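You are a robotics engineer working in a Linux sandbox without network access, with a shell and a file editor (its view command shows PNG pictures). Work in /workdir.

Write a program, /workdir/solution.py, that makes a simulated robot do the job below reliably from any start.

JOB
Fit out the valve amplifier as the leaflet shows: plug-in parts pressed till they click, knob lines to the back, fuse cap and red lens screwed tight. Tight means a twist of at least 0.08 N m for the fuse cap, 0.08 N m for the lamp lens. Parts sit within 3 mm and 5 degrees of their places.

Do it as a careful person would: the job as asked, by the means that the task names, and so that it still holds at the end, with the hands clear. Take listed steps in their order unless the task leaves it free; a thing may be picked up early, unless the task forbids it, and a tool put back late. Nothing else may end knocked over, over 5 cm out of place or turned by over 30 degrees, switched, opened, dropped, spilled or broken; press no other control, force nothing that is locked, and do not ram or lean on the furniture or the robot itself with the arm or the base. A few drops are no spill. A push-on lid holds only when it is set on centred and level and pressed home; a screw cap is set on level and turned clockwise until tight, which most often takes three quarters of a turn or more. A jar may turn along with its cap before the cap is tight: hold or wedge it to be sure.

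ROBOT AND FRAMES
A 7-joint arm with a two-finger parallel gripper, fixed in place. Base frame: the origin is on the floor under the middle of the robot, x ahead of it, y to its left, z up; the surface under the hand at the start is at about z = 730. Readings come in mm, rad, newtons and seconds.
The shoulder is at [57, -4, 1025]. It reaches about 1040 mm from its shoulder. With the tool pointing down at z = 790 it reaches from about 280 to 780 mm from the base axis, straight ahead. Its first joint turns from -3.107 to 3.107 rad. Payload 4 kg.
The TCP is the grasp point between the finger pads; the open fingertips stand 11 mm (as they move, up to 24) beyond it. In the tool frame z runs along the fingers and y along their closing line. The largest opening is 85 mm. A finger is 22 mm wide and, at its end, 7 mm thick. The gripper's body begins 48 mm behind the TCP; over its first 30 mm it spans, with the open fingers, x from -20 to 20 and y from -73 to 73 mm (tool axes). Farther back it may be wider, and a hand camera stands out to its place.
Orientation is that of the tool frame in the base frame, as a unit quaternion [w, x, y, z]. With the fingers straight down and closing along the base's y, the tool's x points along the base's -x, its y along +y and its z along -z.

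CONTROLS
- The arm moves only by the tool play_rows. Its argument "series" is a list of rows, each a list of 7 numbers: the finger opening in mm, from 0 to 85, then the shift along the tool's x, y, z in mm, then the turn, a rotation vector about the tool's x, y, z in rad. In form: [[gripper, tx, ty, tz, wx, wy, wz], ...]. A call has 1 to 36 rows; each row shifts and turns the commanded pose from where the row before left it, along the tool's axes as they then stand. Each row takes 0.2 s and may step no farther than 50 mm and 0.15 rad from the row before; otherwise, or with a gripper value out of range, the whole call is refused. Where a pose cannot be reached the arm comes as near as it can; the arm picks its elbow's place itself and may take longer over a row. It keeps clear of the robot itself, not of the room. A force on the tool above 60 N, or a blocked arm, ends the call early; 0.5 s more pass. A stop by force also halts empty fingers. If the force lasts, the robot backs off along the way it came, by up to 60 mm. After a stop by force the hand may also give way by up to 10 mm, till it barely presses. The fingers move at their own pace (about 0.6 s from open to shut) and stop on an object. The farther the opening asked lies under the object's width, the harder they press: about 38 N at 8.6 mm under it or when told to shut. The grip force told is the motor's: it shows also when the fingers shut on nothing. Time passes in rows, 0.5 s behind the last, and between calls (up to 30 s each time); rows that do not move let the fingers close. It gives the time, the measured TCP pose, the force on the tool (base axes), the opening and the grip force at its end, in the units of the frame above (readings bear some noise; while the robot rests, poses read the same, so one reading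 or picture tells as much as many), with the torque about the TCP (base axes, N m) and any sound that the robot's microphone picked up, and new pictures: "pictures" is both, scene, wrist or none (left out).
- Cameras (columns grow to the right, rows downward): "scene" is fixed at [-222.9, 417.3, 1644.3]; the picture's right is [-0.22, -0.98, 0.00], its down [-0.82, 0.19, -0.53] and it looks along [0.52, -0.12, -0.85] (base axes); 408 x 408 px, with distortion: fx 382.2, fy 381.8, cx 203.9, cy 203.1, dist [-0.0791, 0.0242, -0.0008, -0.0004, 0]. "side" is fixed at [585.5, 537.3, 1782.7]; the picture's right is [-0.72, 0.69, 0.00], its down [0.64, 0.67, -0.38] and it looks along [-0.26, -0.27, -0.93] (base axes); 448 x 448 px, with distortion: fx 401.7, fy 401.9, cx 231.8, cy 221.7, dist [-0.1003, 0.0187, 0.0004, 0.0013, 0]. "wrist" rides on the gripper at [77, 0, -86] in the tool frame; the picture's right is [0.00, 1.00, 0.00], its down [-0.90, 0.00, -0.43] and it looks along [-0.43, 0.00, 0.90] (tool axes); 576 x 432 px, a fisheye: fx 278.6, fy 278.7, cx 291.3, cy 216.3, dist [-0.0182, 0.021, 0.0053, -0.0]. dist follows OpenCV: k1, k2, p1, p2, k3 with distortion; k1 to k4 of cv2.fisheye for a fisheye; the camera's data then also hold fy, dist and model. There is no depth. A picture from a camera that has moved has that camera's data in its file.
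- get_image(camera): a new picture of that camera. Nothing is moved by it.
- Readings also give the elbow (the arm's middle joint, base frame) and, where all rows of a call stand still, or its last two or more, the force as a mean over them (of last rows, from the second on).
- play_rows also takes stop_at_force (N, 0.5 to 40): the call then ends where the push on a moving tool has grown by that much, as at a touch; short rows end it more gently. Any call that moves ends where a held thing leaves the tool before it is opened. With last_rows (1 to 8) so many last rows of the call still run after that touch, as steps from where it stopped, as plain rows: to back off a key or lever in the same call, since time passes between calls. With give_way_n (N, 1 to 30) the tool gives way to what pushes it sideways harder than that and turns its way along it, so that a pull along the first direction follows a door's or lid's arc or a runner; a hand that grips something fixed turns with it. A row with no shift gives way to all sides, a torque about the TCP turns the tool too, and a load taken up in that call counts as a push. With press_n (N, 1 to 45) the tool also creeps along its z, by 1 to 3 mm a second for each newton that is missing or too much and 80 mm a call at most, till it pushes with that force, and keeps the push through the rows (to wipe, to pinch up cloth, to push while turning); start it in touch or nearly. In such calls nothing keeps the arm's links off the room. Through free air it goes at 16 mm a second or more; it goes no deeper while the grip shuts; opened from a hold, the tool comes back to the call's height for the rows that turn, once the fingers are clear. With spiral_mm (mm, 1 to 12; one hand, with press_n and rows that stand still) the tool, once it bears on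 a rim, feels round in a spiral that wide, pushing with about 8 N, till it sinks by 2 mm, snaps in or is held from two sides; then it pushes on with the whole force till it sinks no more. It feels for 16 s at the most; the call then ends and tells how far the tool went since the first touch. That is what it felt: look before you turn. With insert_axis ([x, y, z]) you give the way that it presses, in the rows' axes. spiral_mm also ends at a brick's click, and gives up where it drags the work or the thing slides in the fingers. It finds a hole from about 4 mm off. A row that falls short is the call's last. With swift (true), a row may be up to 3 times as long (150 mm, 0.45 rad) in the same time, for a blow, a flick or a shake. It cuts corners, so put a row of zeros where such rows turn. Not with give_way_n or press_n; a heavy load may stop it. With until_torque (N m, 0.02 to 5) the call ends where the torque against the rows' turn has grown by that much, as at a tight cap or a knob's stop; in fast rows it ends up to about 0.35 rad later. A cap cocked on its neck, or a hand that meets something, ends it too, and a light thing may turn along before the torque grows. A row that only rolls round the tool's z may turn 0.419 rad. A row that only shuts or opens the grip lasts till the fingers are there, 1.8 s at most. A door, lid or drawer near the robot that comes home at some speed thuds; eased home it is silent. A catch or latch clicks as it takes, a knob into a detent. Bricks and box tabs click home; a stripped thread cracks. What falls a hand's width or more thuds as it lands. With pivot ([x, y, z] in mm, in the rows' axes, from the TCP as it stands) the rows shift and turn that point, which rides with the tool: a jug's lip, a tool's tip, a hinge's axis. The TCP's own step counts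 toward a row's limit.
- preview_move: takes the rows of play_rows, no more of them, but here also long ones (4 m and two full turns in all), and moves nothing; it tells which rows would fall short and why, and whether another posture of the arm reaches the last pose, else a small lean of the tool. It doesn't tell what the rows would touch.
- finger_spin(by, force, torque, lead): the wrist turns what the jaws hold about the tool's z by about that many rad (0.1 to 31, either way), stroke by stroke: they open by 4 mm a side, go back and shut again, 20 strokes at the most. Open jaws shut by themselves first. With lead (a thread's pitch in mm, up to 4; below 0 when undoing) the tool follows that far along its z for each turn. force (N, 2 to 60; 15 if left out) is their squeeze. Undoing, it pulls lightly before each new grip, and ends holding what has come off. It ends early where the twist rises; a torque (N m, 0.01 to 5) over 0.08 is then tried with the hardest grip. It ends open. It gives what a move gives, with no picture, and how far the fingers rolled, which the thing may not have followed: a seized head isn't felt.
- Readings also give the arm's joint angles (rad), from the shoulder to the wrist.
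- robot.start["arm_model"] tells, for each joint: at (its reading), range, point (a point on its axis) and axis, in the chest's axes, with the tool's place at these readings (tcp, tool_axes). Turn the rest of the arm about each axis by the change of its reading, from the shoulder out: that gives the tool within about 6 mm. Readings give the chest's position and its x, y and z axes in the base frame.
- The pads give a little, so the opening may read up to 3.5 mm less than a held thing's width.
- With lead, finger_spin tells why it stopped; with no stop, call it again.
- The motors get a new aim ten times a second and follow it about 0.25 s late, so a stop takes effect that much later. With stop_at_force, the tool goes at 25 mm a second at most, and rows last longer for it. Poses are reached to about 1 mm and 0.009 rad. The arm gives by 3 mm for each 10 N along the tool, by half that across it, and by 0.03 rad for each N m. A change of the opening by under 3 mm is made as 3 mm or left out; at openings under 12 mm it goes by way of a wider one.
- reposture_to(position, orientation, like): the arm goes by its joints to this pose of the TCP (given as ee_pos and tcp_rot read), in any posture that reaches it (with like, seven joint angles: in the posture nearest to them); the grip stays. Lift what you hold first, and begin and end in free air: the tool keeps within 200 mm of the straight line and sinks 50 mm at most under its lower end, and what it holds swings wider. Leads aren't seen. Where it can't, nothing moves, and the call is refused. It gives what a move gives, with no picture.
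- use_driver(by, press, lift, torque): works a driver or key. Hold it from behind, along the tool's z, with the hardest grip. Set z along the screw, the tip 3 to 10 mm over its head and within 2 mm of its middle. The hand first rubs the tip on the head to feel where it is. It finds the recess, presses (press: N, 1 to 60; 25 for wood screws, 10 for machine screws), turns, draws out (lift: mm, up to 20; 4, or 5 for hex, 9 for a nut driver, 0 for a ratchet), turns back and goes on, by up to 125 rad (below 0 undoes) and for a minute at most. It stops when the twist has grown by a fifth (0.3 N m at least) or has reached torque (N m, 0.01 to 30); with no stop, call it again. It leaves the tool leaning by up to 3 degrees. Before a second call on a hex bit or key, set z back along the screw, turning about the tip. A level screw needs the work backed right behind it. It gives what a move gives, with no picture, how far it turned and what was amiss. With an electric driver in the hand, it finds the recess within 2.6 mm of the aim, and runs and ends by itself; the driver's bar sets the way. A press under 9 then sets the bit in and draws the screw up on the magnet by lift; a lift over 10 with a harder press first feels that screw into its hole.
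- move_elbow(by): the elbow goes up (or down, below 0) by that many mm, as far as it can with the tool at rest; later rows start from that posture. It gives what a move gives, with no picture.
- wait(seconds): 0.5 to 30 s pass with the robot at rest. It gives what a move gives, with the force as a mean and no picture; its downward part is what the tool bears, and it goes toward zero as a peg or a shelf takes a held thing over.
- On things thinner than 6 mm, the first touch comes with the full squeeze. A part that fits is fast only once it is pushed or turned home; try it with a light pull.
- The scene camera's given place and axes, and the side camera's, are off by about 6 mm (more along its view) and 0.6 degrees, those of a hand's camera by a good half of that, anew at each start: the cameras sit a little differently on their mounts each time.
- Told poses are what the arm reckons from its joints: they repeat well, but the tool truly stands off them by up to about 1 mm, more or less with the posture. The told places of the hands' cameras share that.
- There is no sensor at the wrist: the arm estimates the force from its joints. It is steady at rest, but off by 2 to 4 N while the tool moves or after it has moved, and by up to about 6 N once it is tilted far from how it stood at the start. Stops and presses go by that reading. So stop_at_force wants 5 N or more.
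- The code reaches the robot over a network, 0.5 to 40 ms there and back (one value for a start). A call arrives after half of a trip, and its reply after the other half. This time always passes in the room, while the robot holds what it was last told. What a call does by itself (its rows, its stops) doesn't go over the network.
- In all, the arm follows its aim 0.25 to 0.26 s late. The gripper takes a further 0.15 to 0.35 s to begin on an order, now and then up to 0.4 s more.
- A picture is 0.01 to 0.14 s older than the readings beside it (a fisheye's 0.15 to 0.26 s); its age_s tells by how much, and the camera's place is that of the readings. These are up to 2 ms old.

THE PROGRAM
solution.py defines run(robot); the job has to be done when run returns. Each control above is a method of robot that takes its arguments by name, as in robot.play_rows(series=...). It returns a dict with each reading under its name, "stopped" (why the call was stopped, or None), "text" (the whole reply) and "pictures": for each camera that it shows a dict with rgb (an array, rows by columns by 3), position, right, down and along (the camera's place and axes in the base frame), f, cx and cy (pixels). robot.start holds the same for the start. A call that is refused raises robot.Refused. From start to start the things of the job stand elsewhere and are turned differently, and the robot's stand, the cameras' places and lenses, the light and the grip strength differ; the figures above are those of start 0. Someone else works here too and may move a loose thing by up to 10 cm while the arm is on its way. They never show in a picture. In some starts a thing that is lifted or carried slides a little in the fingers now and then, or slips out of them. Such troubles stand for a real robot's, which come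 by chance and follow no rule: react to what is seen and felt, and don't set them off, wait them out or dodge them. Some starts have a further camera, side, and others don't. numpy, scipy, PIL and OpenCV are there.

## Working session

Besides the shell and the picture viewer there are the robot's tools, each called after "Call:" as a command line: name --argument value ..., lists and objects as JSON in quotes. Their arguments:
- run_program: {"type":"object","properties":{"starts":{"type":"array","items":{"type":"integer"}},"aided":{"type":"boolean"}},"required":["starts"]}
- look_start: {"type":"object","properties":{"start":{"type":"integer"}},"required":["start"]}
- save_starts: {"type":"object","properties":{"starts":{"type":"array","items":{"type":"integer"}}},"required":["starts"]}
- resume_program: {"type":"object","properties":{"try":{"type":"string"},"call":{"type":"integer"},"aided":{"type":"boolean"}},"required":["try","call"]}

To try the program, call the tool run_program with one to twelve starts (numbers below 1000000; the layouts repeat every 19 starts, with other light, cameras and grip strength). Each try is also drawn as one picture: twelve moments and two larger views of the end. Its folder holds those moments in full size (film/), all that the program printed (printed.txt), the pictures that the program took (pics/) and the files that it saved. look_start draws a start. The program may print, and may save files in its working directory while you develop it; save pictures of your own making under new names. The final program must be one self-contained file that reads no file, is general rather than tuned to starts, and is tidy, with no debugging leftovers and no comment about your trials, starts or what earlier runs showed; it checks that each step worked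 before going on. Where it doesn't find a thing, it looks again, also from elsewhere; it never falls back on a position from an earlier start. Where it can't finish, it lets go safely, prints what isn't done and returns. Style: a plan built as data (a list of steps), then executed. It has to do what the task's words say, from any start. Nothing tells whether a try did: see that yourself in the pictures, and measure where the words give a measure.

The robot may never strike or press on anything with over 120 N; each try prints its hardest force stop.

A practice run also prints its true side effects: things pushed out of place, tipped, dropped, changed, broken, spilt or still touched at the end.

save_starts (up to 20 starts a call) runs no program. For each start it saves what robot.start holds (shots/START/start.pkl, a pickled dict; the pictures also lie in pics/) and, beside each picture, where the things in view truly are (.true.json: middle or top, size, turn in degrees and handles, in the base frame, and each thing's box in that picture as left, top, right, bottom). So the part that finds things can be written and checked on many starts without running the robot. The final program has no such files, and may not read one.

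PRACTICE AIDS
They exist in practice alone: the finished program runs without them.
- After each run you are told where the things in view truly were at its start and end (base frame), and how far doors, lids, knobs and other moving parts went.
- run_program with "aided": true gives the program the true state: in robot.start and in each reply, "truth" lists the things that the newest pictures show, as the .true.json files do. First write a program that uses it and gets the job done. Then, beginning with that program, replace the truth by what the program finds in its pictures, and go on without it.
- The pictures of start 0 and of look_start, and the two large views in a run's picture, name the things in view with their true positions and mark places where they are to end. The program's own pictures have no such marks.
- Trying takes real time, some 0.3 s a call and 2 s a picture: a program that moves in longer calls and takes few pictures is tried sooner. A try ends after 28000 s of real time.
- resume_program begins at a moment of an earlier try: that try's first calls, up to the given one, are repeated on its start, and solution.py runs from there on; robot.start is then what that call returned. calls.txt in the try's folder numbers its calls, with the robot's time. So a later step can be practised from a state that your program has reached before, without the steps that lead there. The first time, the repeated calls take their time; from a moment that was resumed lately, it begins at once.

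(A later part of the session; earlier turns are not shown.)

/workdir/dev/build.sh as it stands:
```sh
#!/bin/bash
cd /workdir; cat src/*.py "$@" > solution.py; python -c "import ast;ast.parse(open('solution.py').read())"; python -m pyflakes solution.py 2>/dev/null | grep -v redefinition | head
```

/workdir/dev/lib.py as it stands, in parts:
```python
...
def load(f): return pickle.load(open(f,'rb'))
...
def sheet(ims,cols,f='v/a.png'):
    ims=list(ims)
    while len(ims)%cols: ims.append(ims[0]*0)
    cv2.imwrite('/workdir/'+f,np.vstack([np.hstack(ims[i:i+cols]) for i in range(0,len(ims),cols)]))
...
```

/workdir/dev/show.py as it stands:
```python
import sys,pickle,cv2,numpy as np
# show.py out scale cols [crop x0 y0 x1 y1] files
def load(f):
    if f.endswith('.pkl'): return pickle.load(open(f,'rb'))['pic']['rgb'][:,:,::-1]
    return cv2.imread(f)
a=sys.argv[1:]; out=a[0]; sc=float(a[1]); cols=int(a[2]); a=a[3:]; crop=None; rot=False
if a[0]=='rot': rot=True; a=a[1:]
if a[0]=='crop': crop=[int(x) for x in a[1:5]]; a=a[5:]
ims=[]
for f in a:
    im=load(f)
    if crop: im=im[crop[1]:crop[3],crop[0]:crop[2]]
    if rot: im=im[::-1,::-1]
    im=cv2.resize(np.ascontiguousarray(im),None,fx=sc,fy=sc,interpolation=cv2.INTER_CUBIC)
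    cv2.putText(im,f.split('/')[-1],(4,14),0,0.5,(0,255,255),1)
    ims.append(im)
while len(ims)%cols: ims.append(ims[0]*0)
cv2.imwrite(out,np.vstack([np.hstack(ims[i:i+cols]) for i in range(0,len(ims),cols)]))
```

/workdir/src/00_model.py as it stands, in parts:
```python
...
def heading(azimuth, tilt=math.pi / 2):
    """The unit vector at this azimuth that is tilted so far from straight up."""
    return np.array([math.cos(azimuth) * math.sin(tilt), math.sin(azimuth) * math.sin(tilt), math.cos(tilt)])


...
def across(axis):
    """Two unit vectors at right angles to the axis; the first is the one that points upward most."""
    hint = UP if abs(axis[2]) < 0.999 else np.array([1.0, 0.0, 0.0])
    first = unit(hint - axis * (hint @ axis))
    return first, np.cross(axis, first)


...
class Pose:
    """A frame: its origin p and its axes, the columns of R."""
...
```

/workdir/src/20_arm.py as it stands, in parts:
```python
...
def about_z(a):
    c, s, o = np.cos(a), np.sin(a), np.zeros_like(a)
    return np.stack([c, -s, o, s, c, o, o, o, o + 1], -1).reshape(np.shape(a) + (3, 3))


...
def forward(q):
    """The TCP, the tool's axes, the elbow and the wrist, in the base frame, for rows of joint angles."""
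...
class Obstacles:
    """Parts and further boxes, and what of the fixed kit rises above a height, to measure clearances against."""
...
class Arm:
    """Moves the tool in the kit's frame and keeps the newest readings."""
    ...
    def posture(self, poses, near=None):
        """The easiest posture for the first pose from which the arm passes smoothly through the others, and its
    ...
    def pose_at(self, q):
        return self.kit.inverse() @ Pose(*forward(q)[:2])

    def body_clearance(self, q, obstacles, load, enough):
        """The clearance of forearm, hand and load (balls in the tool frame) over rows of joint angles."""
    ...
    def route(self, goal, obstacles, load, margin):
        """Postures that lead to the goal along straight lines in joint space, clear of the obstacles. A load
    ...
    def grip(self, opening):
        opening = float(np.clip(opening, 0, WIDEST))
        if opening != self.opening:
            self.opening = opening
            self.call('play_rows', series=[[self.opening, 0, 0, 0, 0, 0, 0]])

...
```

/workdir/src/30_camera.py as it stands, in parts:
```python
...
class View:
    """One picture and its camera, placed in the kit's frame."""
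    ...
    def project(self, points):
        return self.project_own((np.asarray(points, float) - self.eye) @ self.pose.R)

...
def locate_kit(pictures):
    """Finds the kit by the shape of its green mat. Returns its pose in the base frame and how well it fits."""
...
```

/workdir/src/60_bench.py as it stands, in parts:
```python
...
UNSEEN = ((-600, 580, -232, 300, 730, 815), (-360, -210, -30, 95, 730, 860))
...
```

```bash
cd /workdir && grep -v "^    [0-9]" runs/016_start3/log.txt | cut -c1-200 | head -130
```

```text
KIT [540.3 358.2  -0.4] -45.04
  SURVEY capacitor [331.7 149.4 759.5] az -180 tilt 90.0 sc 1.41
  SURVEY valve shield [192.7  69.1 756. ] az -108 tilt 90.0 sc 1.53
  SURVEY power valve [-257.8  135.   758. ] az -46 tilt 92.0 sc 1.04
  SURVEY power valve [-324.7  135.5  760.7] az -121 tilt 90.4 sc 0.98
  SURVEY capacitor [265.2  49.8 759.5] az 109 tilt 90.0 sc 1.11
  SURVEY rectifier valve [-288.6   62.5  799. ] az 0 tilt 0.0 sc 0.97
  SURVEY control knob [227.6 -70.6 751.5] az 0 tilt 0.0 sc 1.41 line 152.3
  SURVEY valve shield [ 505.4 -198.1  744. ] az 83 tilt 90.0 sc 0.81
  SURVEY control knob [ 283.2 -138.2  751.5] az 0 tilt 0.0 sc 1.49 line 51.8
  SURVEY control knob [276.1 -77.8 751.5] az 0 tilt 0.0 sc 1.42 line -37.5
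  SURVEY control knob [ 125.8 -149.   751.5] az 0 tilt 0.0 sc 1.48 line -155.1
  SURVEY control knob [ 227.3 -138.1  751.5] az 0 tilt 0.0 sc 1.47 line 118.0
  SURVEY lamp lens [ 339.6 -137.2  757. ] az 0 tilt 0.0 sc 1.18
  SURVEY small valve [ -13.6 -164.2  752.6] az -117 tilt 90.0 sc 0.89
  SURVEY fuse cap [358.2 -55.  753. ] az 0 tilt 0.0 sc 1.26
  SURVEY small valve [-182.8 -182.2  754.6] az -113 tilt 93.5 sc 0.83
  SURVEY small valve [-377.5 -196.9  752.6] az -20 tilt 90.0 sc 0.77
  SURVEY pilot lamp [-147.7 -160.5  748. ] az -5 tilt 95.0 sc 1.05
  SURVEY valve shield [285.6  -5.  774. ] az 0 tilt 0.0 sc 0.49
  SURVEY fuse [-325.5 -144.1  758. ] az 0 tilt 0.0 sc 0.55
== capacitor 1 real 60 cpu 29
  INSPECT capacitor [331.8 149.5 759.5] az -179 tilt 90.0 sc 1.30 | true (array([ 0.3, -1. ,  0.9]), 90)
  MOVE (55, 1) cost 3.7 open 53 53 held at [-1.3  0.  19. ] to capacitor [-52.   62.  820.5] az 0 tilt 0.0 sc 0.00 hand az -45
  HOLD true-believed (tool) [ 0.4  0.5 -0.4] tilt 90 / 89.9
  HOLD true-believed (tool) [ 0.5 -0.  -0.8] tilt 0 / 0.2
      TEXT heard: snap | stopped in row 10: it sank and bears again, or is held from two sides; the commanded pose is now the measured one
  SEATED capacitor 1 (array([ 1. , -0.1,  0.9]), 0, -98.0)
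== capacitor 2 real 85 cpu 32
  INSPECT capacitor [266.7  50.  759.5] az 107 tilt 90.0 sc 1.35 | true (array([-0.2, -1.3,  0.9]), 90)
  MOVE (72, -1) cost 2.9 open 47 53 held at [ 2.5  0.  19.7] to capacitor [-260.   -70.   782.5] az 0 tilt 0.0 sc 0.00 hand az -105
  HOLD true-believed (tool) [-1.5 -0.  -1. ] tilt 89 / 89.9
  HOLD true-believed (tool) [-0.9 -0.2  0. ] tilt 1 / 0.3
  INSPECT capacitor [-261.4  -70.7  782.5] az 0 tilt 0.0 sc 1.04 | true (array([ 1.8,  0.2, -0.1]), 0)
  MOVE (36, 1) cost 3.0 open 53 53 held at [ 1.3  0.  13. ] to capacitor [  0.   62.  820.5] az 0 tilt 0.0 sc 0.00 hand az -30
  HOLD true-believed (tool) [-1.6 -0.6  0.8] tilt 0 / 0.2
  HOLD true-believed (tool) [-1.3  0.2  1.3] tilt 0 / 0.1
      TEXT heard: snap | stopped in row 10: it sank and bears again, or is held from two sides; the commanded pose is now the measured one
  SEATED capacitor 2 (array([ 1.3, -0.1, -0.1]), 0, 44.0)
== rectifier valve real 141 cpu 41
  INSPECT rectifier valve [-287.9   63.   799. ] az 0 tilt 0.0 sc 0.93 | true (array([ 1.4, -0.5,  0.4]), 0)
  MOVE (63, -1) cost 4.4 open 51 41 held at [26.7  0.   5.3] to rectifier valve [ 56.   62.  849.5] az 0 tilt 0.0 sc 0.00 hand az -90
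  HOLD true-believed (tool) [ 1.2  0.6 -0.8] tilt 0 / 0.3
  HOLD true-believed (tool) [ 0.8  0.8 -0.8] tilt 0 / 0.2
      TEXT heard: snap | stopped in row 10: it sank and bears again, or is held from two sides; the commanded pose is now the measured one
  SEATED rectifier valve (array([ 0.4, -1.5, -0.1]), 1, -59.0)
== power valve 1 real 165 cpu 44
  INSPECT power valve [-256.9  134.2  760.6] az -47 tilt 90.4 sc 0.96 | true (array([ 2.2, -0.4, -2.2]), 92)
  MOVE (55, 1) cost 3.8 open 51 51 held at [-16.    0.    5.3] to power valve [ 32.   2. 841.] az 0 tilt 0.0 sc 0.00 hand az -60
  HOLD true-believed (tool) [-2.7  0.3  1.1] tilt 91 / 90.6
  HOLD true-believed (tool) [-2.8 -0.   1.1] tilt 1 / 0.2
      TEXT heard: snap | stopped in row 10: it sank and bears again, or is held from two sides; the commanded pose is now the measured one
  SEATED power valve 1 (array([ 0.4, -0.9,  0.4]), 1, -119.0)
== power valve 2 real 191 cpu 47
  INSPECT power valve [-325.3  136.1  759.5] az -122 tilt 89.3 sc 1.08 | true (array([ 2. , -0.2, -1.1]), 92)
  MOVE (42, 1) cost 3.5 open 51 51 held at [-14.1   0.   -0.9] to power valve [ 88.   2. 841.] az 0 tilt 0.0 sc 0.00 hand az -45
  HOLD true-believed (tool) [-0.9  1.3  1. ] tilt 92 / 89.4
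  HOLD true-believed (tool) [-2.1  0.6  0.9] tilt 2 / 0.1
      TEXT heard: snap | stopped in row 10: it sank and bears again, or is held from two sides; the commanded pose is now the measured one
  SEATED power valve 2 (array([ 0.3, -0.1,  0.4]), 1, -100.0)
== small valve 1 real 216 cpu 49
  INSPECT small valve [ -11.1 -162.8  752.6] az -117 tilt 90.0 sc 0.99 | true (array([-0.2, -0.2, -0.2]), 90)
  MOVE (63, 1) cost 3.6 open 39 39 held at [-5.8  0.  16.8] to small valve [-128.     2.   822.5] az 0 tilt 0.0 sc 0.00 hand az -165
  HOLD true-believed (tool) [-1.1 -0.1 -0. ] tilt 90 / 90.0
  HOLD true-believed (tool) [-1.4  0.  -0.7] tilt 0 / 0.2
      TEXT heard: snap | stopped in row 10: it sank and bears again, or is held from two sides; the commanded pose is now the measured one
  SEATED small valve 1 (array([ 0.6, -1. ,  0.9]), 2, 134.0)
== small valve 2 real 239 cpu 51
  INSPECT small valve [-181.4 -181.1  752.6] az -114 tilt 90.0 sc 0.96 | true (array([-0.3,  0.4, -0.2]), 90)
  MOVE (55, 1) cost 3.7 open 33 39 held at [-5.4  0.  17.2] to small valve [-78.    2.  822.5] az 0 tilt 0.0 sc 0.00 hand az -60
  HOLD true-believed (tool) [ 0.7 -0.6 -0.3] tilt 89 / 89.8
  TROUBLE in set_in reposture_to was refused: it found no way there; nothing moved
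  INSPECT small valve [-377.2 -196.2  752.6] az -20 tilt 90.0 sc 0.77 | true (array([ 1.1,  0.4, -0.2]), 90)
  MOVE (30, 1) cost 3.3 open 33 39 held at [-6.7  0.  13.7] to small valve [-78.    2.  822.5] az 0 tilt 0.0 sc 0.00 hand az -30
  HOLD true-believed (tool) [-0.   0.7 -0.3] tilt 90 / 90.2
  HOLD true-believed (tool) [ 1.7 -0.7 -1.4] tilt 1 / 0.2
      TEXT heard: snap | stopped in row 10: it sank and bears again, or is held from two sides; the commanded pose is now the measured one
  SEATED small valve 2 (array([ 1.6, -0.9,  0.9]), 1, -90.0)
== small valve 3 real 279 cpu 55
  SURVEY valve shield [192.6  68.7 756. ] az 72 tilt 90.0 sc 1.37
  SURVEY valve shield [ 506.6 -198.2  744. ] az 82 tilt 90.0 sc 0.87
  SURVEY control knob [277.3 -77.2 751.5] az 0 tilt 0.0 sc 1.51 line -29.7
  SURVEY control knob [ 285.3 -136.9  751.5] az 0 tilt 0.0 sc 1.42 line 50.1
  SURVEY control knob [ 229.3 -137.1  751.5] az 0 tilt 0.0 sc 1.51 line 113.8
  SURVEY control knob [228.8 -70.  751.5] az 0 tilt 0.0 sc 1.48 line 149.2
  SURVEY control knob [ 128.1 -148.6  751.5] az 0 tilt 0.0 sc 1.37 line -159.2
  SURVEY small valve [-193.4 -162.4  752.6] az -93 tilt 90.0 sc 1.05
  SURVEY fuse cap [358.7 -55.2 753. ] az 0 tilt 0.0 sc 1.27
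  SURVEY lamp lens [ 341.3 -136.8  757. ] az 0 tilt 0.0 sc 1.14
  SURVEY pilot lamp [-123.1 -167.6  748. ] az 8 tilt 95.0 sc 1.26
  SURVEY fuse [-326.3 -143.5  758. ] az 0 tilt 0.0 sc 0.78
  INSPECT small valve [-191.9 -162.3  752.6] az -92 tilt 90.0 sc 0.97 | true (array([ 0.3, -0. ,  0.8]), 90)
  MOVE (72, 1) cost 4.7 open 39 39 held at [ 3.4  0.  25.3] to small valve [-28.    2.  822.5] az 0 tilt 0.0 sc 0.00 hand az -75
  HOLD true-believed (tool) [-0.2  0.  -0.1] tilt 89 / 90.0
  HOLD true-believed (tool) [-0.7 -0.1  0.4] tilt 2 / 0.2
      TEXT heard: snap | stopped in row 10: it sank and bears again, or is held from two sides; the commanded pose is now the measured one
  SEATED small valve 3 (array([ 1.8, -0.2,  0.9]), 0, -3.0)
== valve shield 1 real 335 cpu 69
  INSPECT valve shield [192.8  69.  756. ] az 71 tilt 90.0 sc 1.47 | true (array([ 1.5, -0.6,  0.4]), 90)
  MOVE (105, 1) cost 3.3 open 40 46 held at [ 3.7  0.  22.2] to valve shield [-260.  -70.  769.] az -3 tilt 90.0 sc 0.00 hand az 177
  HOLD true-believed (tool) [ 0.2 -0.5 -0.3] tilt 90 / 90.2
  HOLD true-believed (tool) [-0.7  0.  -0.5] tilt 90 / 89.8
  INSPECT valve shield [-259.8  -68.3  769. ] az 178 tilt 90.0 sc 1.15 | true (array([ 0.3, -0.8,  0.4]), 90)
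  MOVE (36, 1) cost 3.2 open 46 46 held at [-9.2  0.   5.9] to valve shield [-128.    2.  826.] az 0 tilt 0.0 sc 0.00 hand az -150
  HOLD true-believed (tool) [0.4 0.1 0.2] tilt 89 / 89.8
  HOLD true-believed (tool) [-0.  -0.1  1. ] tilt 1 / 0.0
      TEXT heard: snap | stopped in row 10: it sank and bears again, or is held from two sides; the commanded pose is now the measured one
  SEATED valve shield 1 (array([ 1.3, -0.3,  0.4]), 0, -173.0)
== valve shield 2 real 399 cpu 85
  INSPECT valve shield [ 506.2 -197.9  744. ] az 83 tilt 90.0 sc 1.05 | true (array([0.9, 0.7, 0.4]), 90)
  MOVE (72, -1) cost 3.9 open 46 40 held at [10.6  0.  17.7] to valve shield [-78.   2. 826.] az 0 tilt 0.0 sc 0.00 hand az -75
  HOLD true-believed (tool) [-1.1  0.  -0.6] tilt 90 / 89.8
  TROUBLE in set_in reposture_to was refused: it found no way there; nothing moved
  SURVEY valve shield [ 502. -187.  744.] az -67 tilt 90.0 sc 1.01
  SURVEY control knob [ 127.2 -147.5  751.5] az 0 tilt 0.0 sc 1.55 line -158.0
  SURVEY control knob [277.2 -77.2 751.5] az 0 tilt 0.0 sc 1.54 line -29.5
  SURVEY control knob [ 228.8 -136.6  751.5] az 0 tilt 0.0 sc 1.53 line 113.2
  SURVEY control knob [229.3 -69.8 751.5] az 0 tilt 0.0 sc 1.48 line 151.5
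  SURVEY control knob [ 285.1 -137.2  751.5] az 0 tilt 0.0 sc 1.53 line 51.3
  SURVEY fuse cap [359.6 -55.3 753. ] az 0 tilt 0.0 sc 1.32
  SURVEY lamp lens [ 342.3 -136.4  757. ] az 0 tilt 0.0 sc 1.18
  SURVEY valve shield [286.7  -5.2 774. ] az 0 tilt 0.0 sc 0.65
  SURVEY pilot lamp [-122.9 -166.6  748. ] az 6 tilt 95.0 sc 1.30
  SURVEY fuse [-324.6 -143.4  758. ] az 0 tilt 0.0 sc 0.51
  INSPECT valve shield [ 501.4 -185.5  744. ] az -67 tilt 90.0 sc 1.03 | true (array([-0. , -0.4,  0.4]), 90)
  MOVE (63, 1) cost 3.6 open 46 40 held at [-12.    0.   12.1] to valve shield [-78.   2. 826.] az 0 tilt 0.0 sc 0.00 hand az -75
  HOLD true-believed (tool) [-1.4 -0.1 -1.9] tilt 90 / 89.9
  HOLD true-believed (tool) [-1.5 -0.5 -1.8] tilt 0 / 0.1
      TEXT stopped in row 10: it sank and bears again, or is held from two sides; the commanded pose is now the measured one
  SEATED valve shield 2 (array([ 0.8, -0.2,  1.4]), 0, 84.0)
```

```bash
cd /workdir && cp -r src data/src_bak2 && cat > dev/e7.py <<'EOF'

import pickle
def run(robot):
    arm = Arm(robot); arm.grip(30)
    arm.kit, _ = locate_kit([robot.get_image(camera='scene')['pictures']['scene']])
    rnd = np.random.default_rng(int(abs(robot.start['ee_pos'][0]) * 100)); obs = Obstacles(boxes=UNSEEN); out = []
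    def rep(q, like=True):
        t = Pose(*forward(q)[:2]); x, y, z, w = Rotation.from_matrix(t.R).as_quat().tolist(); q0 = arm.joints
        try:
            arm.reading = robot.reposture_to(position=t.p.tolist(), orientation=[w, x, y, z], like=q.tolist()); ok = True
        except robot.Refused as r: ok = False
        out.append((q0, q, ok, arm.joints)); return ok
    n = 0
    while n < 70:
        p = np.array([rnd.uniform(-400, 400), rnd.uniform(-170, 90), rnd.uniform(880, 950)])
        z = -heading(rnd.uniform(0, 6.283), rnd.uniform(0, 1.45)); a = across(z)[0]; R = np.column_stack([a, np.cross(z, a), z]) @ about_z(rnd.choice([0, 0, math.pi, rnd.uniform(0, 6.28)]))
        pose = Pose(p, R); q, c = arm.posture([pose], arm.joints)
        if c > 2.5: continue
        way = arm.route(q, obs, (), 14.0)
        if way is None: continue
        n += 1; fails = 0
        while way:
            tcp = forward(np.linspace(arm.joints, way[0], 21))[0]
            sag = min(tcp[0, 2], tcp[-1, 2]) - tcp[:, 2].min()
            if sag > 30 or np.linalg.norm(tcp - np.linspace(tcp[0], tcp[-1], 21), axis=1).max() > 140:
                way.insert(0, (arm.joints + way[0]) / 2)
            if rep(way[0]): way.pop(0)
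            else:
                fails += 1
                if fails > 5: break
                way.insert(0, (arm.joints + way[0]) / 2)
            if arm.reading['stopped']: print('stopped', arm.reading['stopped']); n = 99; break
    pickle.dump((out, arm.kit.p, arm.kit.R), open('rep.pkl', 'wb'))
    print(len(out), sum(not o[2] for o in out))
EOF
dev/build.sh dev/e7.py
```

```text
(no output)
```

Call:
run_program --starts '[3,8,4]'

```text
start 3: the program ran to its end; ended at 530 s after 123 calls; force stops 0; side effects: none; picture: runs/017_start3/film.png
truly, at the start (base frame, mm): fuse middle [210.0, 486.0, 758.0], turned -45.0 degrees; small valve middle [136.0, 486.0, 752.0], turned 26.0 degrees; valve shield middle [726.0, 269.0, 756.0], turned -63.0 degrees; small valve middle [284.0, 359.0, 752.0], turned -70.0 degrees; valve shield middle [739.0, 152.0, 774.0], turned -45.0 degrees; small valve middle [417.0, 251.0, 752.0], turned -72.0 degrees; valve shield middle [759.0, -140.0, 744.0], turned -52.0 degrees; power valve middle [408.0, 683.0, 758.0], turned -88.0 degrees; power valve middle [455.0, 633.0, 758.0], turned -72.0 degrees; rectifier valve middle [382.0, 605.0, 799.0], turned -45.0 degrees; smoothing capacitor middle [763.0, 204.0, 760.0], turned -28.0 degrees; smoothing capacitor middle [880.0, 228.0, 760.0], turned -135.0 degrees; pilot lamp middle [324.0, 349.0, 748.0], turned -115.0 degrees; fuse cap middle [755.0, 65.0, 753.0], turned -66.0 degrees; lamp lens middle [684.0, 20.0, 757.0], turned -45.0 degrees; control knob middle [605.0, 99.0, 751.0], turned -20.0 degrees
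truly, at the end (base frame, mm): fuse middle [210.0, 486.0, 758.0], turned -45.0 degrees; small valve middle [136.0, 486.0, 752.0], turned 26.0 degrees; valve shield middle [726.0, 269.0, 756.0], turned -63.0 degrees; small valve middle [284.0, 359.0, 752.0], turned -70.0 degrees; valve shield middle [739.0, 152.0, 774.0], turned -45.0 degrees; small valve middle [417.0, 251.0, 752.0], turned -72.0 degrees; valve shield middle [759.0, -140.0, 744.0], turned -52.0 degrees; power valve middle [408.0, 683.0, 758.0], turned -88.0 degrees; power valve middle [455.0, 633.0, 758.0], turned -72.0 degrees; rectifier valve middle [382.0, 605.0, 799.0], turned -45.0 degrees; smoothing capacitor middle [763.0, 204.0, 760.0], turned -28.0 degrees; smoothing capacitor middle [880.0, 228.0, 760.0], turned -135.0 degrees; fuse cap middle [755.0, 65.0, 753.0], turned -66.0 degrees; lamp lens middle [684.0, 20.0, 757.0], turned -45.0 degrees; control knob middle [605.0, 99.0, 751.0], turned -20.0 degrees; control knob middle [645.0, 59.0, 751.0], turned -85.0 degrees
121 0

start 8: the program ran to its end; ended at 563 s after 116 calls; force stops 0; side effects: none; picture: runs/017_start8/film.png
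truly, at the start (base frame, mm): fuse middle [175.0, 380.0, 758.0], turned -45.0 degrees; small valve middle [280.0, 259.0, 752.0], turned -129.0 degrees; valve shield middle [762.0, 162.0, 756.0], turned 170.0 degrees; small valve middle [119.0, 373.0, 752.0], turned -143.0 degrees; valve shield middle [801.0, 119.0, 756.0], turned 160.0 degrees; small valve middle [216.0, 543.0, 740.0], turned 112.0 degrees; valve shield middle [521.0, -38.0, 756.0], turned -155.0 degrees; power valve middle [293.0, 714.0, 746.0], turned 103.0 degrees; power valve middle [403.0, 544.0, 758.0], turned -106.0 degrees; rectifier valve middle [346.0, 499.0, 799.0], turned -45.0 degrees; smoothing capacitor middle [729.0, 99.0, 760.0], turned -127.0 degrees; smoothing capacitor middle [818.0, 34.0, 759.0], turned 165.0 degrees; pilot lamp middle [215.0, 261.0, 748.0], turned -124.0 degrees; fuse cap middle [697.0, -39.0, 753.0], turned -45.0 degrees; lamp lens middle [649.0, -86.0, 757.0], turned -45.0 degrees; control knob middle [570.0, -7.0, 751.0], turned -20.0 degrees
truly, at the end (base frame, mm): small valve middle [280.0, 259.0, 752.0], turned -129.0 degrees; valve shield middle [762.0, 162.0, 756.0], turned 170.0 degrees; small valve middle [119.0, 373.0, 752.0], turned -143.0 degrees; valve shield middle [801.0, 119.0, 756.0], turned 160.0 degrees; small valve middle [216.0, 543.0, 740.0], turned 112.0 degrees; valve shield middle [521.0, -38.0, 756.0], turned -155.0 degrees; power valve middle [293.0, 714.0, 746.0], turned 103.0 degrees; power valve middle [403.0, 544.0, 758.0], turned -106.0 degrees; rectifier valve middle [346.0, 499.0, 799.0], turned -45.0 degrees; smoothing capacitor middle [729.0, 99.0, 760.0], turned -127.0 degrees; smoothing capacitor middle [818.0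, 34.0, 759.0], turned 165.0 degrees; pilot lamp middle [215.0, 261.0, 748.0], turned -124.0 degrees; fuse cap middle [697.0, -39.0, 753.0], turned -45.0 degrees; lamp lens middle [649.0, -86.0, 757.0], turned -45.0 degrees; control knob middle [570.0, -7.0, 751.0], turned -20.0 degrees; control knob middle [610.0, -46.0, 751.0], turned -85.0 degrees
114 0

start 4: the program ran to its end; ended at 613 s after 144 calls; force stops 0; side effects: none; picture: runs/017_start4/film.png
truly, at the start (base frame, mm): fuse middle [442.0, 495.0, 758.0], turned -90.0 degrees; small valve middle [582.0, 570.0, 740.0], turned 91.0 degrees; valve shield middle [631.0, -50.0, 756.0], turned 2.0 degrees; small valve middle [742.0, 471.0, 752.0], turned -61.0 degrees; valve shield middle [702.0, -130.0, 756.0], turned 69.0 degrees; small valve middle [475.0, 614.0, 741.0], turned -90.0 degrees; valve shield middle [560.0, -181.0, 756.0], turned 76.0 degrees; power valve middle [575.0, 500.0, 790.0], turned -90.0 degrees; power valve middle [602.0, 354.0, 758.0], turned 9.0 degrees; rectifier valve middle [648.0, 458.0, 799.0], turned -90.0 degrees; smoothing capacitor middle [628.0, -119.0, 760.0], turned -83.0 degrees; smoothing capacitor middle [656.0, -195.0, 759.0], turned 159.0 degrees; pilot lamp middle [390.0, 409.0, 748.0], turned -108.0 degrees; fuse cap middle [515.0, -170.0, 753.0], turned -90.0 degrees; lamp lens middle [448.0, -170.0, 757.0], turned -90.0 degrees; control knob middle [448.0, -58.0, 751.0], turned -65.0 degrees
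truly, at the end (base frame, mm): small valve middle [582.0, 570.0, 740.0], turned 91.0 degrees; valve shield middle [631.0, -50.0, 756.0], turned 2.0 degrees; small valve middle [742.0, 471.0, 752.0], turned -61.0 degrees; valve shield middle [702.0, -130.0, 756.0], turned 69.0 degrees; small valve middle [475.0, 614.0, 741.0], turned -90.0 degrees; valve shield middle [560.0, -181.0, 756.0], turned 76.0 degrees; power valve middle [575.0, 500.0, 790.0], turned -90.0 degrees; power valve middle [602.0, 354.0, 758.0], turned 9.0 degrees; rectifier valve middle [648.0, 458.0, 799.0], turned -90.0 degrees; smoothing capacitor middle [628.0, -119.0, 760.0], turned -83.0 degrees; smoothing capacitor middle [656.0, -195.0, 759.0], turned 159.0 degrees; pilot lamp middle [390.0, 409.0, 748.0], turned -108.0 degrees; fuse cap middle [515.0, -170.0, 753.0], turned -90.0 degrees; lamp lens middle [448.0, -170.0, 757.0], turned -90.0 degrees; control knob middle [448.0, -58.0, 751.0], turned -65.0 degrees; control knob middle [448.0, -114.0, 751.0], turned -130.0 degrees
142 0
```

```bash
cd /workdir && cat > dev/e8.py <<'EOF'

class Stop(BaseException): pass
_call2 = Arm.call
def call2(self, name, **k):
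    try: return _call2(self, name, **k)
    except Trouble as t:
        if name != 'reposture_to': raise
        goal = np.array(k['like']); np.set_printoptions(precision=2)
        print('REFUSED', self.joints, goal)
        for i in range(14):
            for share in (1, .5, .25, .1):
                q = self.joints + share * (goal - self.joints)
                t = Pose(*forward(q)[:2]); x, y, z, w = Rotation.from_matrix(t.R).as_quat().tolist()
                try:
                    _call2(self, name, position=t.p.tolist(), orientation=[w, x, y, z], like=q.tolist()); ok = True
                except Trouble: ok = False
                print(share, ok, q, self.pose_at(q).p, 'clear %.0f' % self.body_clearance(q[None], Obstacles(), (), 100), self.joints if ok else '')
                if ok: break
            if share == 1 or not ok: break
        raise Stop()
Arm.call = call2
_run2 = run
def run(robot):
    try: _run2(robot)
    except Stop: pass
EOF
dev/build.sh dev/logger.py dev/e8.py
```

```text
(no output)
```

Call:
run_program --starts '[8,3]' --aided true

```text
start 8: the program ran to its end; ended at 86 s after 48 calls; force stops 0; side effects: none; picture: runs/018_start8/film.png
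truly, at the start (base frame, mm): fuse middle [175.0, 380.0, 758.0], turned -45.0 degrees; small valve middle [280.0, 259.0, 752.0], turned -129.0 degrees; valve shield middle [762.0, 162.0, 756.0], turned 170.0 degrees; small valve middle [119.0, 373.0, 752.0], turned -143.0 degrees; valve shield middle [801.0, 119.0, 756.0], turned 160.0 degrees; small valve middle [216.0, 543.0, 740.0], turned 112.0 degrees; valve shield middle [521.0, -38.0, 756.0], turned -155.0 degrees; power valve middle [293.0, 714.0, 746.0], turned 103.0 degrees; power valve middle [403.0, 544.0, 758.0], turned -106.0 degrees; rectifier valve middle [346.0, 499.0, 799.0], turned -45.0 degrees; smoothing capacitor middle [729.0, 99.0, 760.0], turned -127.0 degrees; smoothing capacitor middle [818.0, 34.0, 759.0], turned 165.0 degrees; pilot lamp middle [215.0, 261.0, 748.0], turned -124.0 degrees; fuse cap middle [697.0, -39.0, 753.0], turned -45.0 degrees; lamp lens middle [649.0, -86.0, 757.0], turned -45.0 degrees; control knob middle [570.0, -7.0, 751.0], turned -20.0 degrees
truly, at the end (base frame, mm): fuse middle [175.0, 380.0, 758.0], turned -45.0 degrees; small valve middle [280.0, 259.0, 752.0], turned -129.0 degrees; valve shield middle [762.0, 162.0, 756.0], turned 170.0 degrees; small valve middle [119.0, 373.0, 752.0], turned -143.0 degrees; valve shield middle [801.0, 119.0, 756.0], turned 160.0 degrees; small valve middle [216.0, 543.0, 740.0], turned 112.0 degrees; valve shield middle [521.0, -38.0, 756.0], turned -155.0 degrees; power valve middle [293.0, 714.0, 746.0], turned 103.0 degrees; power valve middle [403.0, 544.0, 758.0], turned -106.0 degrees; rectifier valve middle [346.0, 499.0, 799.0], turned -45.0 degrees; smoothing capacitor middle [729.0, 99.0, 760.0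], turned -127.0 degrees; smoothing capacitor middle [818.0, 34.0, 759.0], turned 165.0 degrees; pilot lamp middle [215.0, 261.0, 748.0], turned -124.0 degrees; fuse cap middle [697.0, -39.0, 753.0], turned -45.0 degrees; lamp lens middle [649.0, -86.0, 757.0], turned -45.0 degrees; control knob middle [570.0, -7.0, 751.0], turned -20.0 degrees
REFUSED [ 1.29  0.68  0.02  1.44 -0.02  0.79  0.02] [ 1.72  0.28  0.    2.31  0.83  0.27 -0.95]
1 False [ 1.72  0.28  0.    2.31  0.83  0.27 -0.95] [-413.83 -208.9   878.97] clear 100 
0.5 True [ 1.5   0.48  0.01  1.87  0.4   0.53 -0.47] [-419.13  -67.08  887.8 ] clear 100 [ 1.49  0.47  0.    1.87  0.4   0.53 -0.46]
1 False [ 1.72  0.28  0.    2.31  0.83  0.27 -0.95] [-413.83 -208.9   878.97] clear 100 
0.5 True [ 1.6   0.38  0.    2.09  0.61  0.4  -0.7 ] [-419.2  -131.58  886.16] clear 100 [ 1.6   0.38 -0.    2.09  0.62  0.4  -0.7 ]
1 False [ 1.72  0.28  0.    2.31  0.83  0.27 -0.95] [-413.83 -208.9   878.97] clear 100 
0.5 True [ 1.66  0.33 -0.    2.2   0.72  0.33 -0.83] [-417.71 -168.32  883.47] clear 100 [ 1.65  0.33 -0.    2.2   0.72  0.33 -0.82]
1 False [ 1.72  0.28  0.    2.31  0.83  0.27 -0.95] [-413.83 -208.9   878.97] clear 100 
0.5 True [ 1.68  0.3  -0.    2.26  0.77  0.3  -0.88] [-415.69 -187.99  881.39] clear 100 [ 1.7   0.3   0.02  2.26  0.76  0.29 -0.87]
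1 False [ 1.72  0.28  0.    2.31  0.83  0.27 -0.95] [-413.83 -208.9   878.97] clear 100 
0.5 True [ 1.71  0.29  0.01  2.28  0.79  0.28 -0.91] [-414.35 -197.78  880.62] clear 100 [ 1.73  0.29  0.04  2.28  0.78  0.28 -0.9 ]
1 False [ 1.72  0.28  0.    2.31  0.83  0.27 -0.95] [-413.83 -208.9   878.97] clear 100 
0.5 False [ 1.72  0.28  0.02  2.3   0.8   0.28 -0.92] [-414.04 -203.29  880.19] clear 100 
0.25 False [ 1.73  0.29  0.03  2.29  0.79  0.28 -0.91] [-414.13 -200.51  880.82] clear 100 
0.1 False [ 1.73  0.29  0.03  2.29  0.79  0.28 -0.9 ] [-414.18 -198.84  881.19] clear 100

start 3: the program ran to its end; ended at 186 s after 97 calls; force stops 0; side effects: amp can0 is still touched; picture: runs/018_start3/film.png
truly, at the start (base frame, mm): fuse middle [210.0, 486.0, 758.0], turned -45.0 degrees; small valve middle [136.0, 486.0, 752.0], turned 26.0 degrees; valve shield middle [726.0, 269.0, 756.0], turned -63.0 degrees; small valve middle [284.0, 359.0, 752.0], turned -70.0 degrees; valve shield middle [739.0, 152.0, 774.0], turned -45.0 degrees; small valve middle [417.0, 251.0, 752.0], turned -72.0 degrees; valve shield middle [759.0, -140.0, 744.0], turned -52.0 degrees; power valve middle [408.0, 683.0, 758.0], turned -88.0 degrees; power valve middle [455.0, 633.0, 758.0], turned -72.0 degrees; rectifier valve middle [382.0, 605.0, 799.0], turned -45.0 degrees; smoothing capacitor middle [763.0, 204.0, 760.0], turned -28.0 degrees; smoothing capacitor middle [880.0, 228.0, 760.0], turned -135.0 degrees; pilot lamp middle [324.0, 349.0, 748.0], turned -115.0 degrees; fuse cap middle [755.0, 65.0, 753.0], turned -66.0 degrees; lamp lens middle [684.0, 20.0, 757.0], turned -45.0 degrees; control knob middle [605.0, 99.0, 751.0], turned -20.0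 degrees
truly, at the end (base frame, mm): fuse middle [210.0, 486.0, 758.0], turned -45.0 degrees; small valve middle [136.0, 486.0, 752.0], turned 26.0 degrees; valve shield middle [726.0, 269.0, 756.0], turned -63.0 degrees; small valve middle [284.0, 359.0, 752.0], turned -70.0 degrees; valve shield middle [739.0, 152.0, 774.0], turned -45.0 degrees; small valve middle [417.0, 251.0, 752.0], turned -72.0 degrees; valve shield middle [759.0, -140.0, 744.0], turned -52.0 degrees; power valve middle [408.0, 683.0, 758.0], turned -88.0 degrees; power valve middle [455.0, 633.0, 758.0], turned -72.0 degrees; rectifier valve middle [382.0, 605.0, 799.0], turned -45.0 degrees; smoothing capacitor middle [534.0, 347.0, 865.0], turned -107.0 degrees; smoothing capacitor middle [548.0, 438.0, 821.0], turned -81.0 degrees; fuse cap middle [755.0, 65.0, 753.0], turned -66.0 degrees; lamp lens middle [684.0, 20.0, 757.0], turned -45.0 degrees; control knob middle [605.0, 99.0, 751.0], turned -20.0 degrees; control knob middle [645.0, 59.0, 751.0], turned -85.0 degrees
REFUSED [ 0.47  0.84  0.01  1.25  0.84  0.61 -0.26] [ 0.53  0.55 -0.    1.98  1.5  -0.2  -1.21]
1 False [ 0.53  0.55  0.    1.98  1.5  -0.2  -1.21] [  1.95 -18.08 882.59] clear 52 
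0.5 True [ 0.5   0.69  0.01  1.61  1.17  0.2  -0.73] [174.07  69.49 916.25] clear 41 [ 0.52  0.69  0.04  1.61  1.11  0.19 -0.69]
1 True [ 0.53  0.55  0.    1.98  1.5  -0.2  -1.21] [  1.95 -18.08 882.59] clear 52 [ 0.48  0.55 -0.05  1.98  1.54 -0.18 -1.23]
```

```bash
cd /workdir && export OMP_NUM_THREADS=1 && cat > /tmp/a.py <<'EOF'
exec(open('/workdir/dev/lib.py').read())
A=[o for s in (3,8,4) for o in load(f'runs/017_start{s}/rep.pkl')[0]]
G=np.array([o[1] for o in A]); Q=np.array([o[3] for o in A])
print('max q4',np.sort(G[:,3])[-12:]); print('min q6',np.sort(abs(G[:,5]))[:12]); print('min q2',np.sort(abs(G[:,1]))[:12])
d=abs(G-Q).max(1); print(np.percentile(d,[50,90,99,100]))
for i in np.argsort(-d)[:8]: print(G[i],Q[i])
for i in np.argsort(-G[:,3])[:8]: print(G[i],Q[i],forward(G[i])[0])
print(forward(np.array([1.73,0.29,0.03,2.29,0.79,0.28,-0.9])))
import pickle
st=pickle.load(open('shots/8/start.pkl','rb')); print(st['arm_model'])
EOF
python /tmp/a.py; sed -n 1,12p runs/018_start8/log.txt | cut -c1-150; tail -5 runs/018_start8/log.txt | cut -c1-150
```

```text
max q4 [2.32 2.34 2.36 2.36 2.38 2.38 2.4  2.4  2.41 2.41 2.43 2.46]
min q6 [0.   0.02 0.03 0.04 0.05 0.06 0.07 0.1  0.11 0.11 0.12 0.13]
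min q2 [0.08 0.16 0.17 0.21 0.21 0.24 0.29 0.3  0.31 0.32 0.34 0.35]
[0.02 0.05 0.09 0.16]
[1.06 0.08 0.   2.32 0.49 0.57 2.27] [ 0.91  0.08 -0.16  2.31  0.52  0.57  2.23]
[ 0.61  0.71  0.12  1.43  0.79  0.19 -1.91] [ 0.63  0.71  0.16  1.43  0.66  0.17 -1.8 ]
[ 0.03  0.37  0.    2.16  0.57 -0.17 -2.42] [-0.03  0.38 -0.07  2.16  0.46 -0.17 -2.3 ]
[ 1.16  0.58 -0.    1.66 -0.34  0.2   2.17] [ 1.13  0.58 -0.05  1.65 -0.22  0.19  2.07]
[ 0.79  1.27  0.    0.43 -0.92  1.66  1.79] [ 0.78  1.27 -0.09  0.43 -0.84  1.64  1.78]
[ 0.57  0.53 -0.01  1.94 -1.3   0.07  1.31] [ 0.56  0.53 -0.03  1.94 -1.22  0.07  1.23]
[ 0.8   1.35 -0.    0.36 -0.92  1.67  1.81] [ 0.78  1.35 -0.08  0.37 -0.85  1.65  1.81]
[ 0.09  1.21  0.    0.24 -0.27  1.8  -1.22] [ 0.07  1.22 -0.08  0.21 -0.2   1.82 -1.22]
[-0.42  0.58 -0.25  2.46  0.47 -0.95 -1.51] [-0.45  0.59 -0.28  2.46  0.45 -0.94 -1.48] [579.53  22.3  930.33]
[ 0.29  0.55 -0.    2.43  0.91 -1.13  0.35] [ 0.26  0.55 -0.04  2.43  0.91 -1.11  0.36] [439.82 343.08 970.08]
[ 0.26  0.53 -0.    2.41  0.71 -0.95 -0.07] [ 0.23  0.53 -0.04  2.41  0.7  -0.94 -0.05] [499.64 287.   941.09]
[-0.15  0.67  0.    2.41 -1.72  1.04 -2.31] [-0.14  0.66  0.01  2.41 -1.72  1.04 -2.31] [428.94 210.98 888.5 ]
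[-0.2   0.74 -0.65  2.4  -0.06 -1.12 -2.58] [-0.22  0.77 -0.67  2.38 -0.05 -1.11 -2.55] [601.18 190.43 950.35]
[ 0.18  0.74  0.    2.4   0.76 -1.18 -0.01] [ 0.15  0.73 -0.04  2.39  0.76 -1.16  0.01] [510.46 282.49 906.59]
[-0.12  0.98 -0.68  2.38 -0.19 -1.51 -2.6 ] [-0.11  1.   -0.68  2.37 -0.18 -1.51 -2.6 ] [620.11 175.06 919.06]
[ 1.21  0.39 -0.    2.38  1.8   0.7  -2.65] [ 1.18  0.4  -0.04  2.38  1.79  0.72 -2.65] [384.59 308.02 915.47]
(array([ 70.08, 399.88, 878.76]), array([[ 0.  ,  0.99,  0.16],
       [ 0.93, -0.06,  0.37],
       [ 0.38,  0.14, -0.92]]), array([  40.92,  118.81, 1428.03]), array([  21.41,  285.09, 1162.03]))
{'at': [0.16127, 0.24173, 0.52447, 1.59925, -0.12409, 1.33396, -2.76495], 'range': [[-3.05433, 3.05433], [-2.19911, 2.19911], [-3.05433, 3.05433], [0.03491, 2.53073], [-3.05433, 3.05433], [-2.04204, 2.04204], [-3.05433, 3.05433]], 'point': [[60.0, 0.0, -128.4], [60.9, -5.3, 0.0], [111.6, -3.5, 204.3], [163.5, 10.5, 407.8], [353.8, -58.6, 358.1], [449.5, -96.6, 333.2], [449.6, -96.4, 165.7]], 'axis': [[0.0, 0.0, 1.0], [-0.1606, 0.987, 0.0], [-0.2363, -0.0385, -0.9709], [0.3409, 0.9324, -0.1199], [-0.9028, 0.3603, 0.2347], [0.3708, 0.9287, 0.0005], [-0.0001, -0.0005, 1.0]], 'slides': [False, False, False, False, False, False, False], 'tcp': [449.6, -96.3, 23.7], 'tool_axes': [[-1.0, 0.0031, -0.0001], [0.0031, 1.0, 0.0005], [0.0001, 0.0005, -1.0]]}
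    1 play n1  [ 449.6  -96.2 1048.6] F [-0.2  0.   0.1] gap 85.2  
    12 repo n0  [-14.3 -42.  951.5] F [-0.7  0.6 -0.7] gap 85.2  
    20 repo n0  [106.2 -17.6 916.3] F [-0.1  1.4 -0.1] gap 85.2  
    23 repo n0  [-103.   134.6  958.1] F [-0.5  0.9 -1.7] gap 85.2  
    26 repo n0  [-100.6  -62.5  900.1] F [ 0.7  0.7 -1.7] gap 85.2  
    34 repo n0  [-113.4  -65.1  902.7] F [ 0.1  1.6 -1.5] gap 85.2  
    38 repo n0  [ 19.6 -89.9 875.4] F [ 0.9  0.5 -1.6] gap 85.2  
    44 repo n0  [ 76.5 -59.8 904.6] F [ 0.3  0.4 -1.6] gap 85.2  
    46 repo n0  [ 64.5 -51.3 911.3] F [ 0.2  1.7 -1. ] gap 85.2  
    53 repo n0  [-114.3    9.2  916.5] F [-0.6 -0.3 -1.7] gap 85.2  
KIT [505.4 251.   -0.3] -44.82
    58 repo n0  [  39.  -208.3  883.5] F [ 1.9  0.1 -3.1] gap 85.2  
    81 repo n0  [-419.14  -67.74  887.98] F [ 1.1  1.4 -1.7] gap 85.2  
    83 repo n0  [-419.14 -131.87  886.38] F [ 0.5  1.3 -1.3] gap 85.2  
    84 repo n0  [-417.7  -168.5   883.58] F [-0.9  1.1 -2. ] gap 85.2  
    85 repo n0  [-415.64 -187.74  881.68] F [ 0.7  1.9 -0.9] gap 85.2  
    86 repo n0  [-414.9  -198.14  880.88] F [0.9 2.  0.2] gap 85.2  
```

View /workdir/runs/018_start8/film.png

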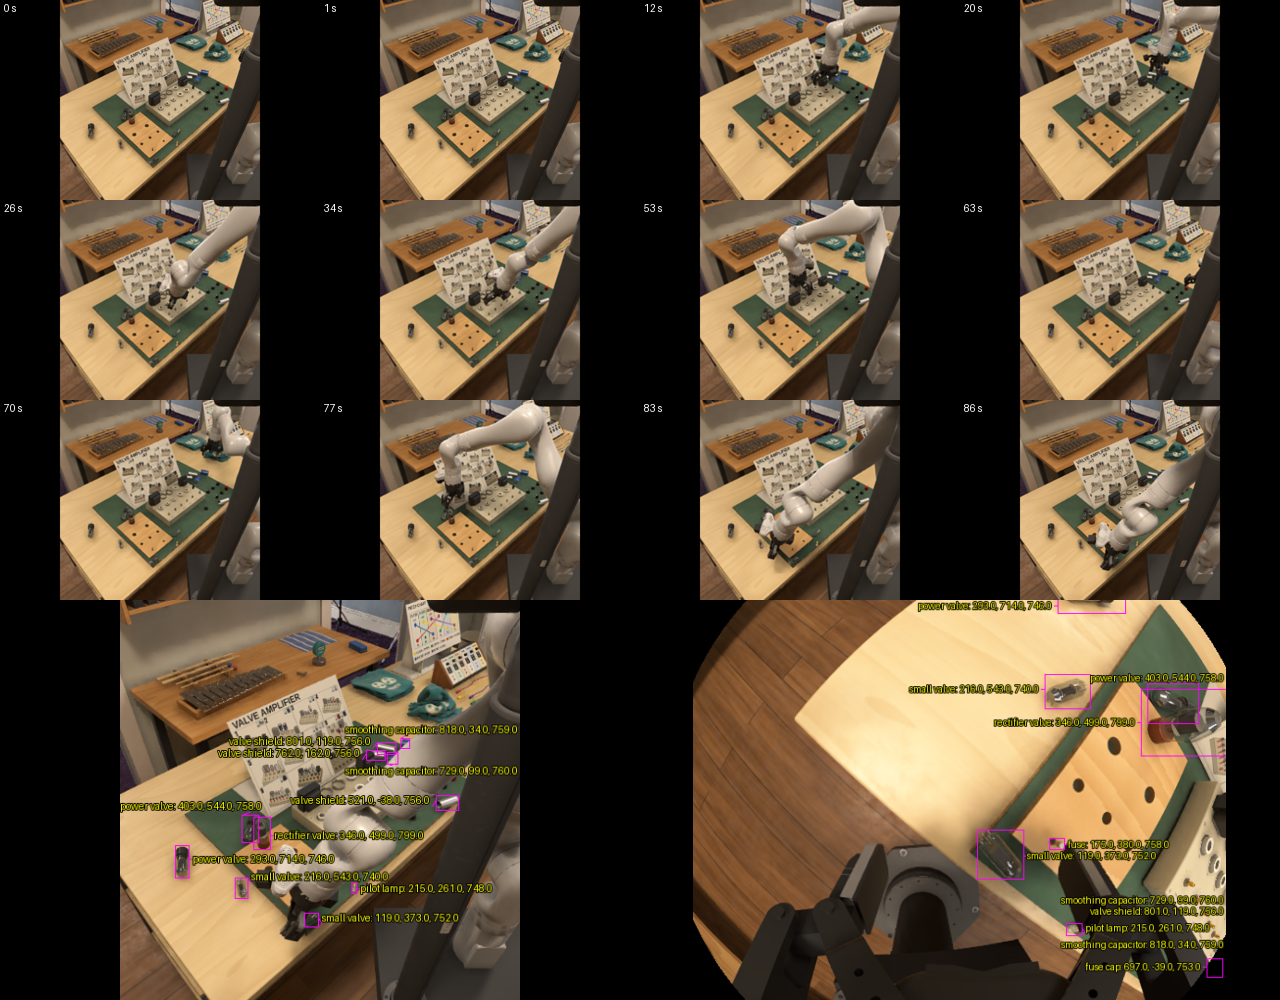

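```bash
cd /workdir && python dev/show.py v/a.png 1.6 1 start0/pics/000_side.png && python dev/show.py v/b.png 1.6 1 start0/pics/000_scene.png && python - <<'EOF'
import cv2,numpy as np
a=cv2.imread('/workdir/v/a.png');b=cv2.imread('/workdir/v/b.png')
b=cv2.copyMakeBorder(b,0,a.shape[0]-b.shape[0],0,0,0)
cv2.imwrite('/workdir/v/a.png',np.hstack([a,b]))
EOF
for s in 0 3 8 4 13; do python -c "
import json;d=json.load(open('/workdir/shots/$s/pics/000_scene.json'));print(d['position'])"; done
```

```text
[-222.9, 417.3, 1644.3]
[512.8, -593.6, 1406.9]
[-358.2, 333.5, 1573.4]
[6.5, 724.7, 1580.8]
[-376.7, 365.1, 1464.0]
```

View /workdir/v/a.png

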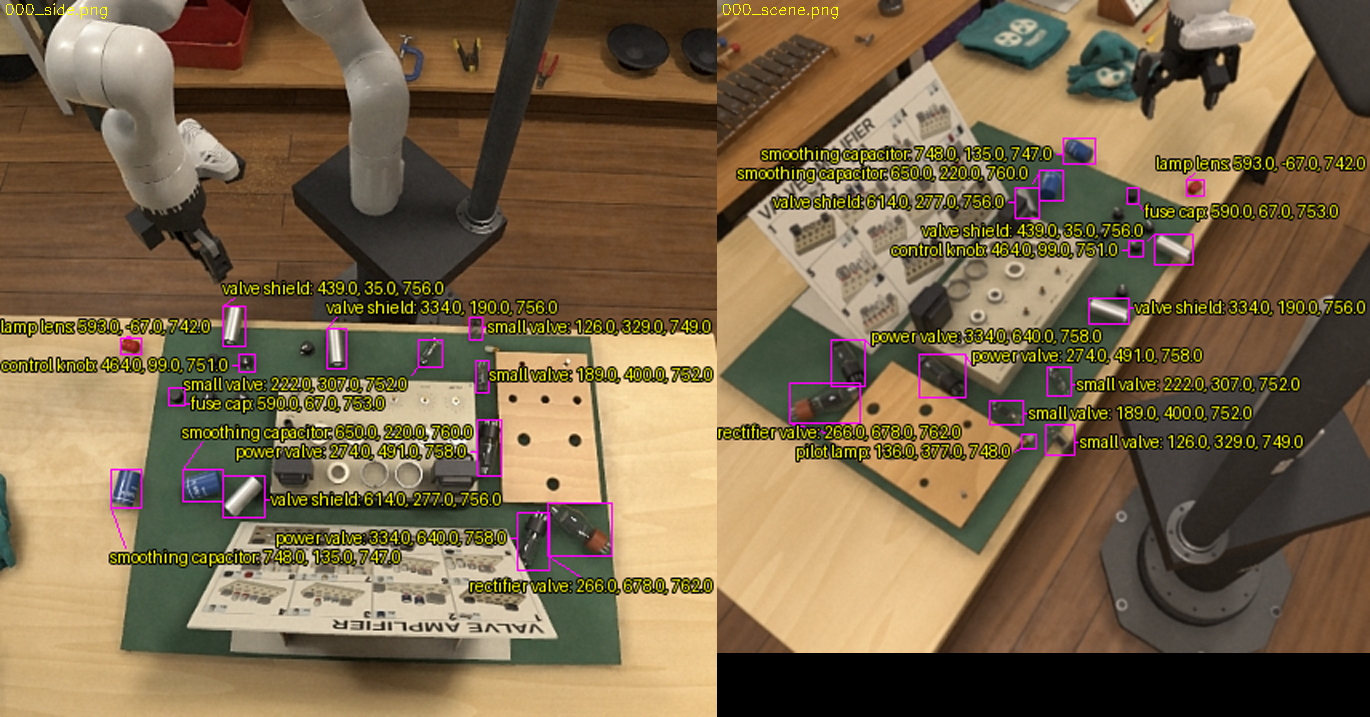

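```bash
cd /workdir && export OMP_NUM_THREADS=1 && cat > /tmp/a.py <<'EOF'
exec(open('/workdir/dev/lib.py').read())
st=load('shots/0/start.pkl'); I=Pose(np.zeros(3),np.eye(3))
V={k:View(p,I) for k,p in st['pictures'].items()}
def tri(obs,x0):
    return least_squares(lambda x:np.concatenate([V[k].project(x)-np.array(px) for k,px in obs]),x0)
r=tri([('side',(300,135.6)),('scene',(300,331))],[-100,100,740]); print(r.x,r.fun)
for s in (8,13,4,3,1,2,5,6):
    st=load(f'shots/{s}/start.pkl'); ims=[]
    for k,p in st['pictures'].items():
        if k=='wrist': continue
        v=View(p,I); im=np.ascontiguousarray(np.asarray(p['rgb'])[:,:,::-1])
        for z in range(740,1700,50):
            q=v.project(np.array([r.x[0],r.x[1],z])); 
            if abs(q).max()<2000: cv2.circle(im,(int(q[0]),int(q[1])),2,(0,0,255),-1)
        cv2.imwrite(f'v/m{s}{k}.png',cv2.resize(im,(330,330)))
ims=[cv2.imread(f) for f in sorted(glob.glob('v/m[0-9]*s*.png'))][:12]
sheet(ims,4)
EOF
python /tmp/a.py
```

```text
[-61.87 155.98 740.44] [-2.24 -2.14 -2.12  0.95]
```

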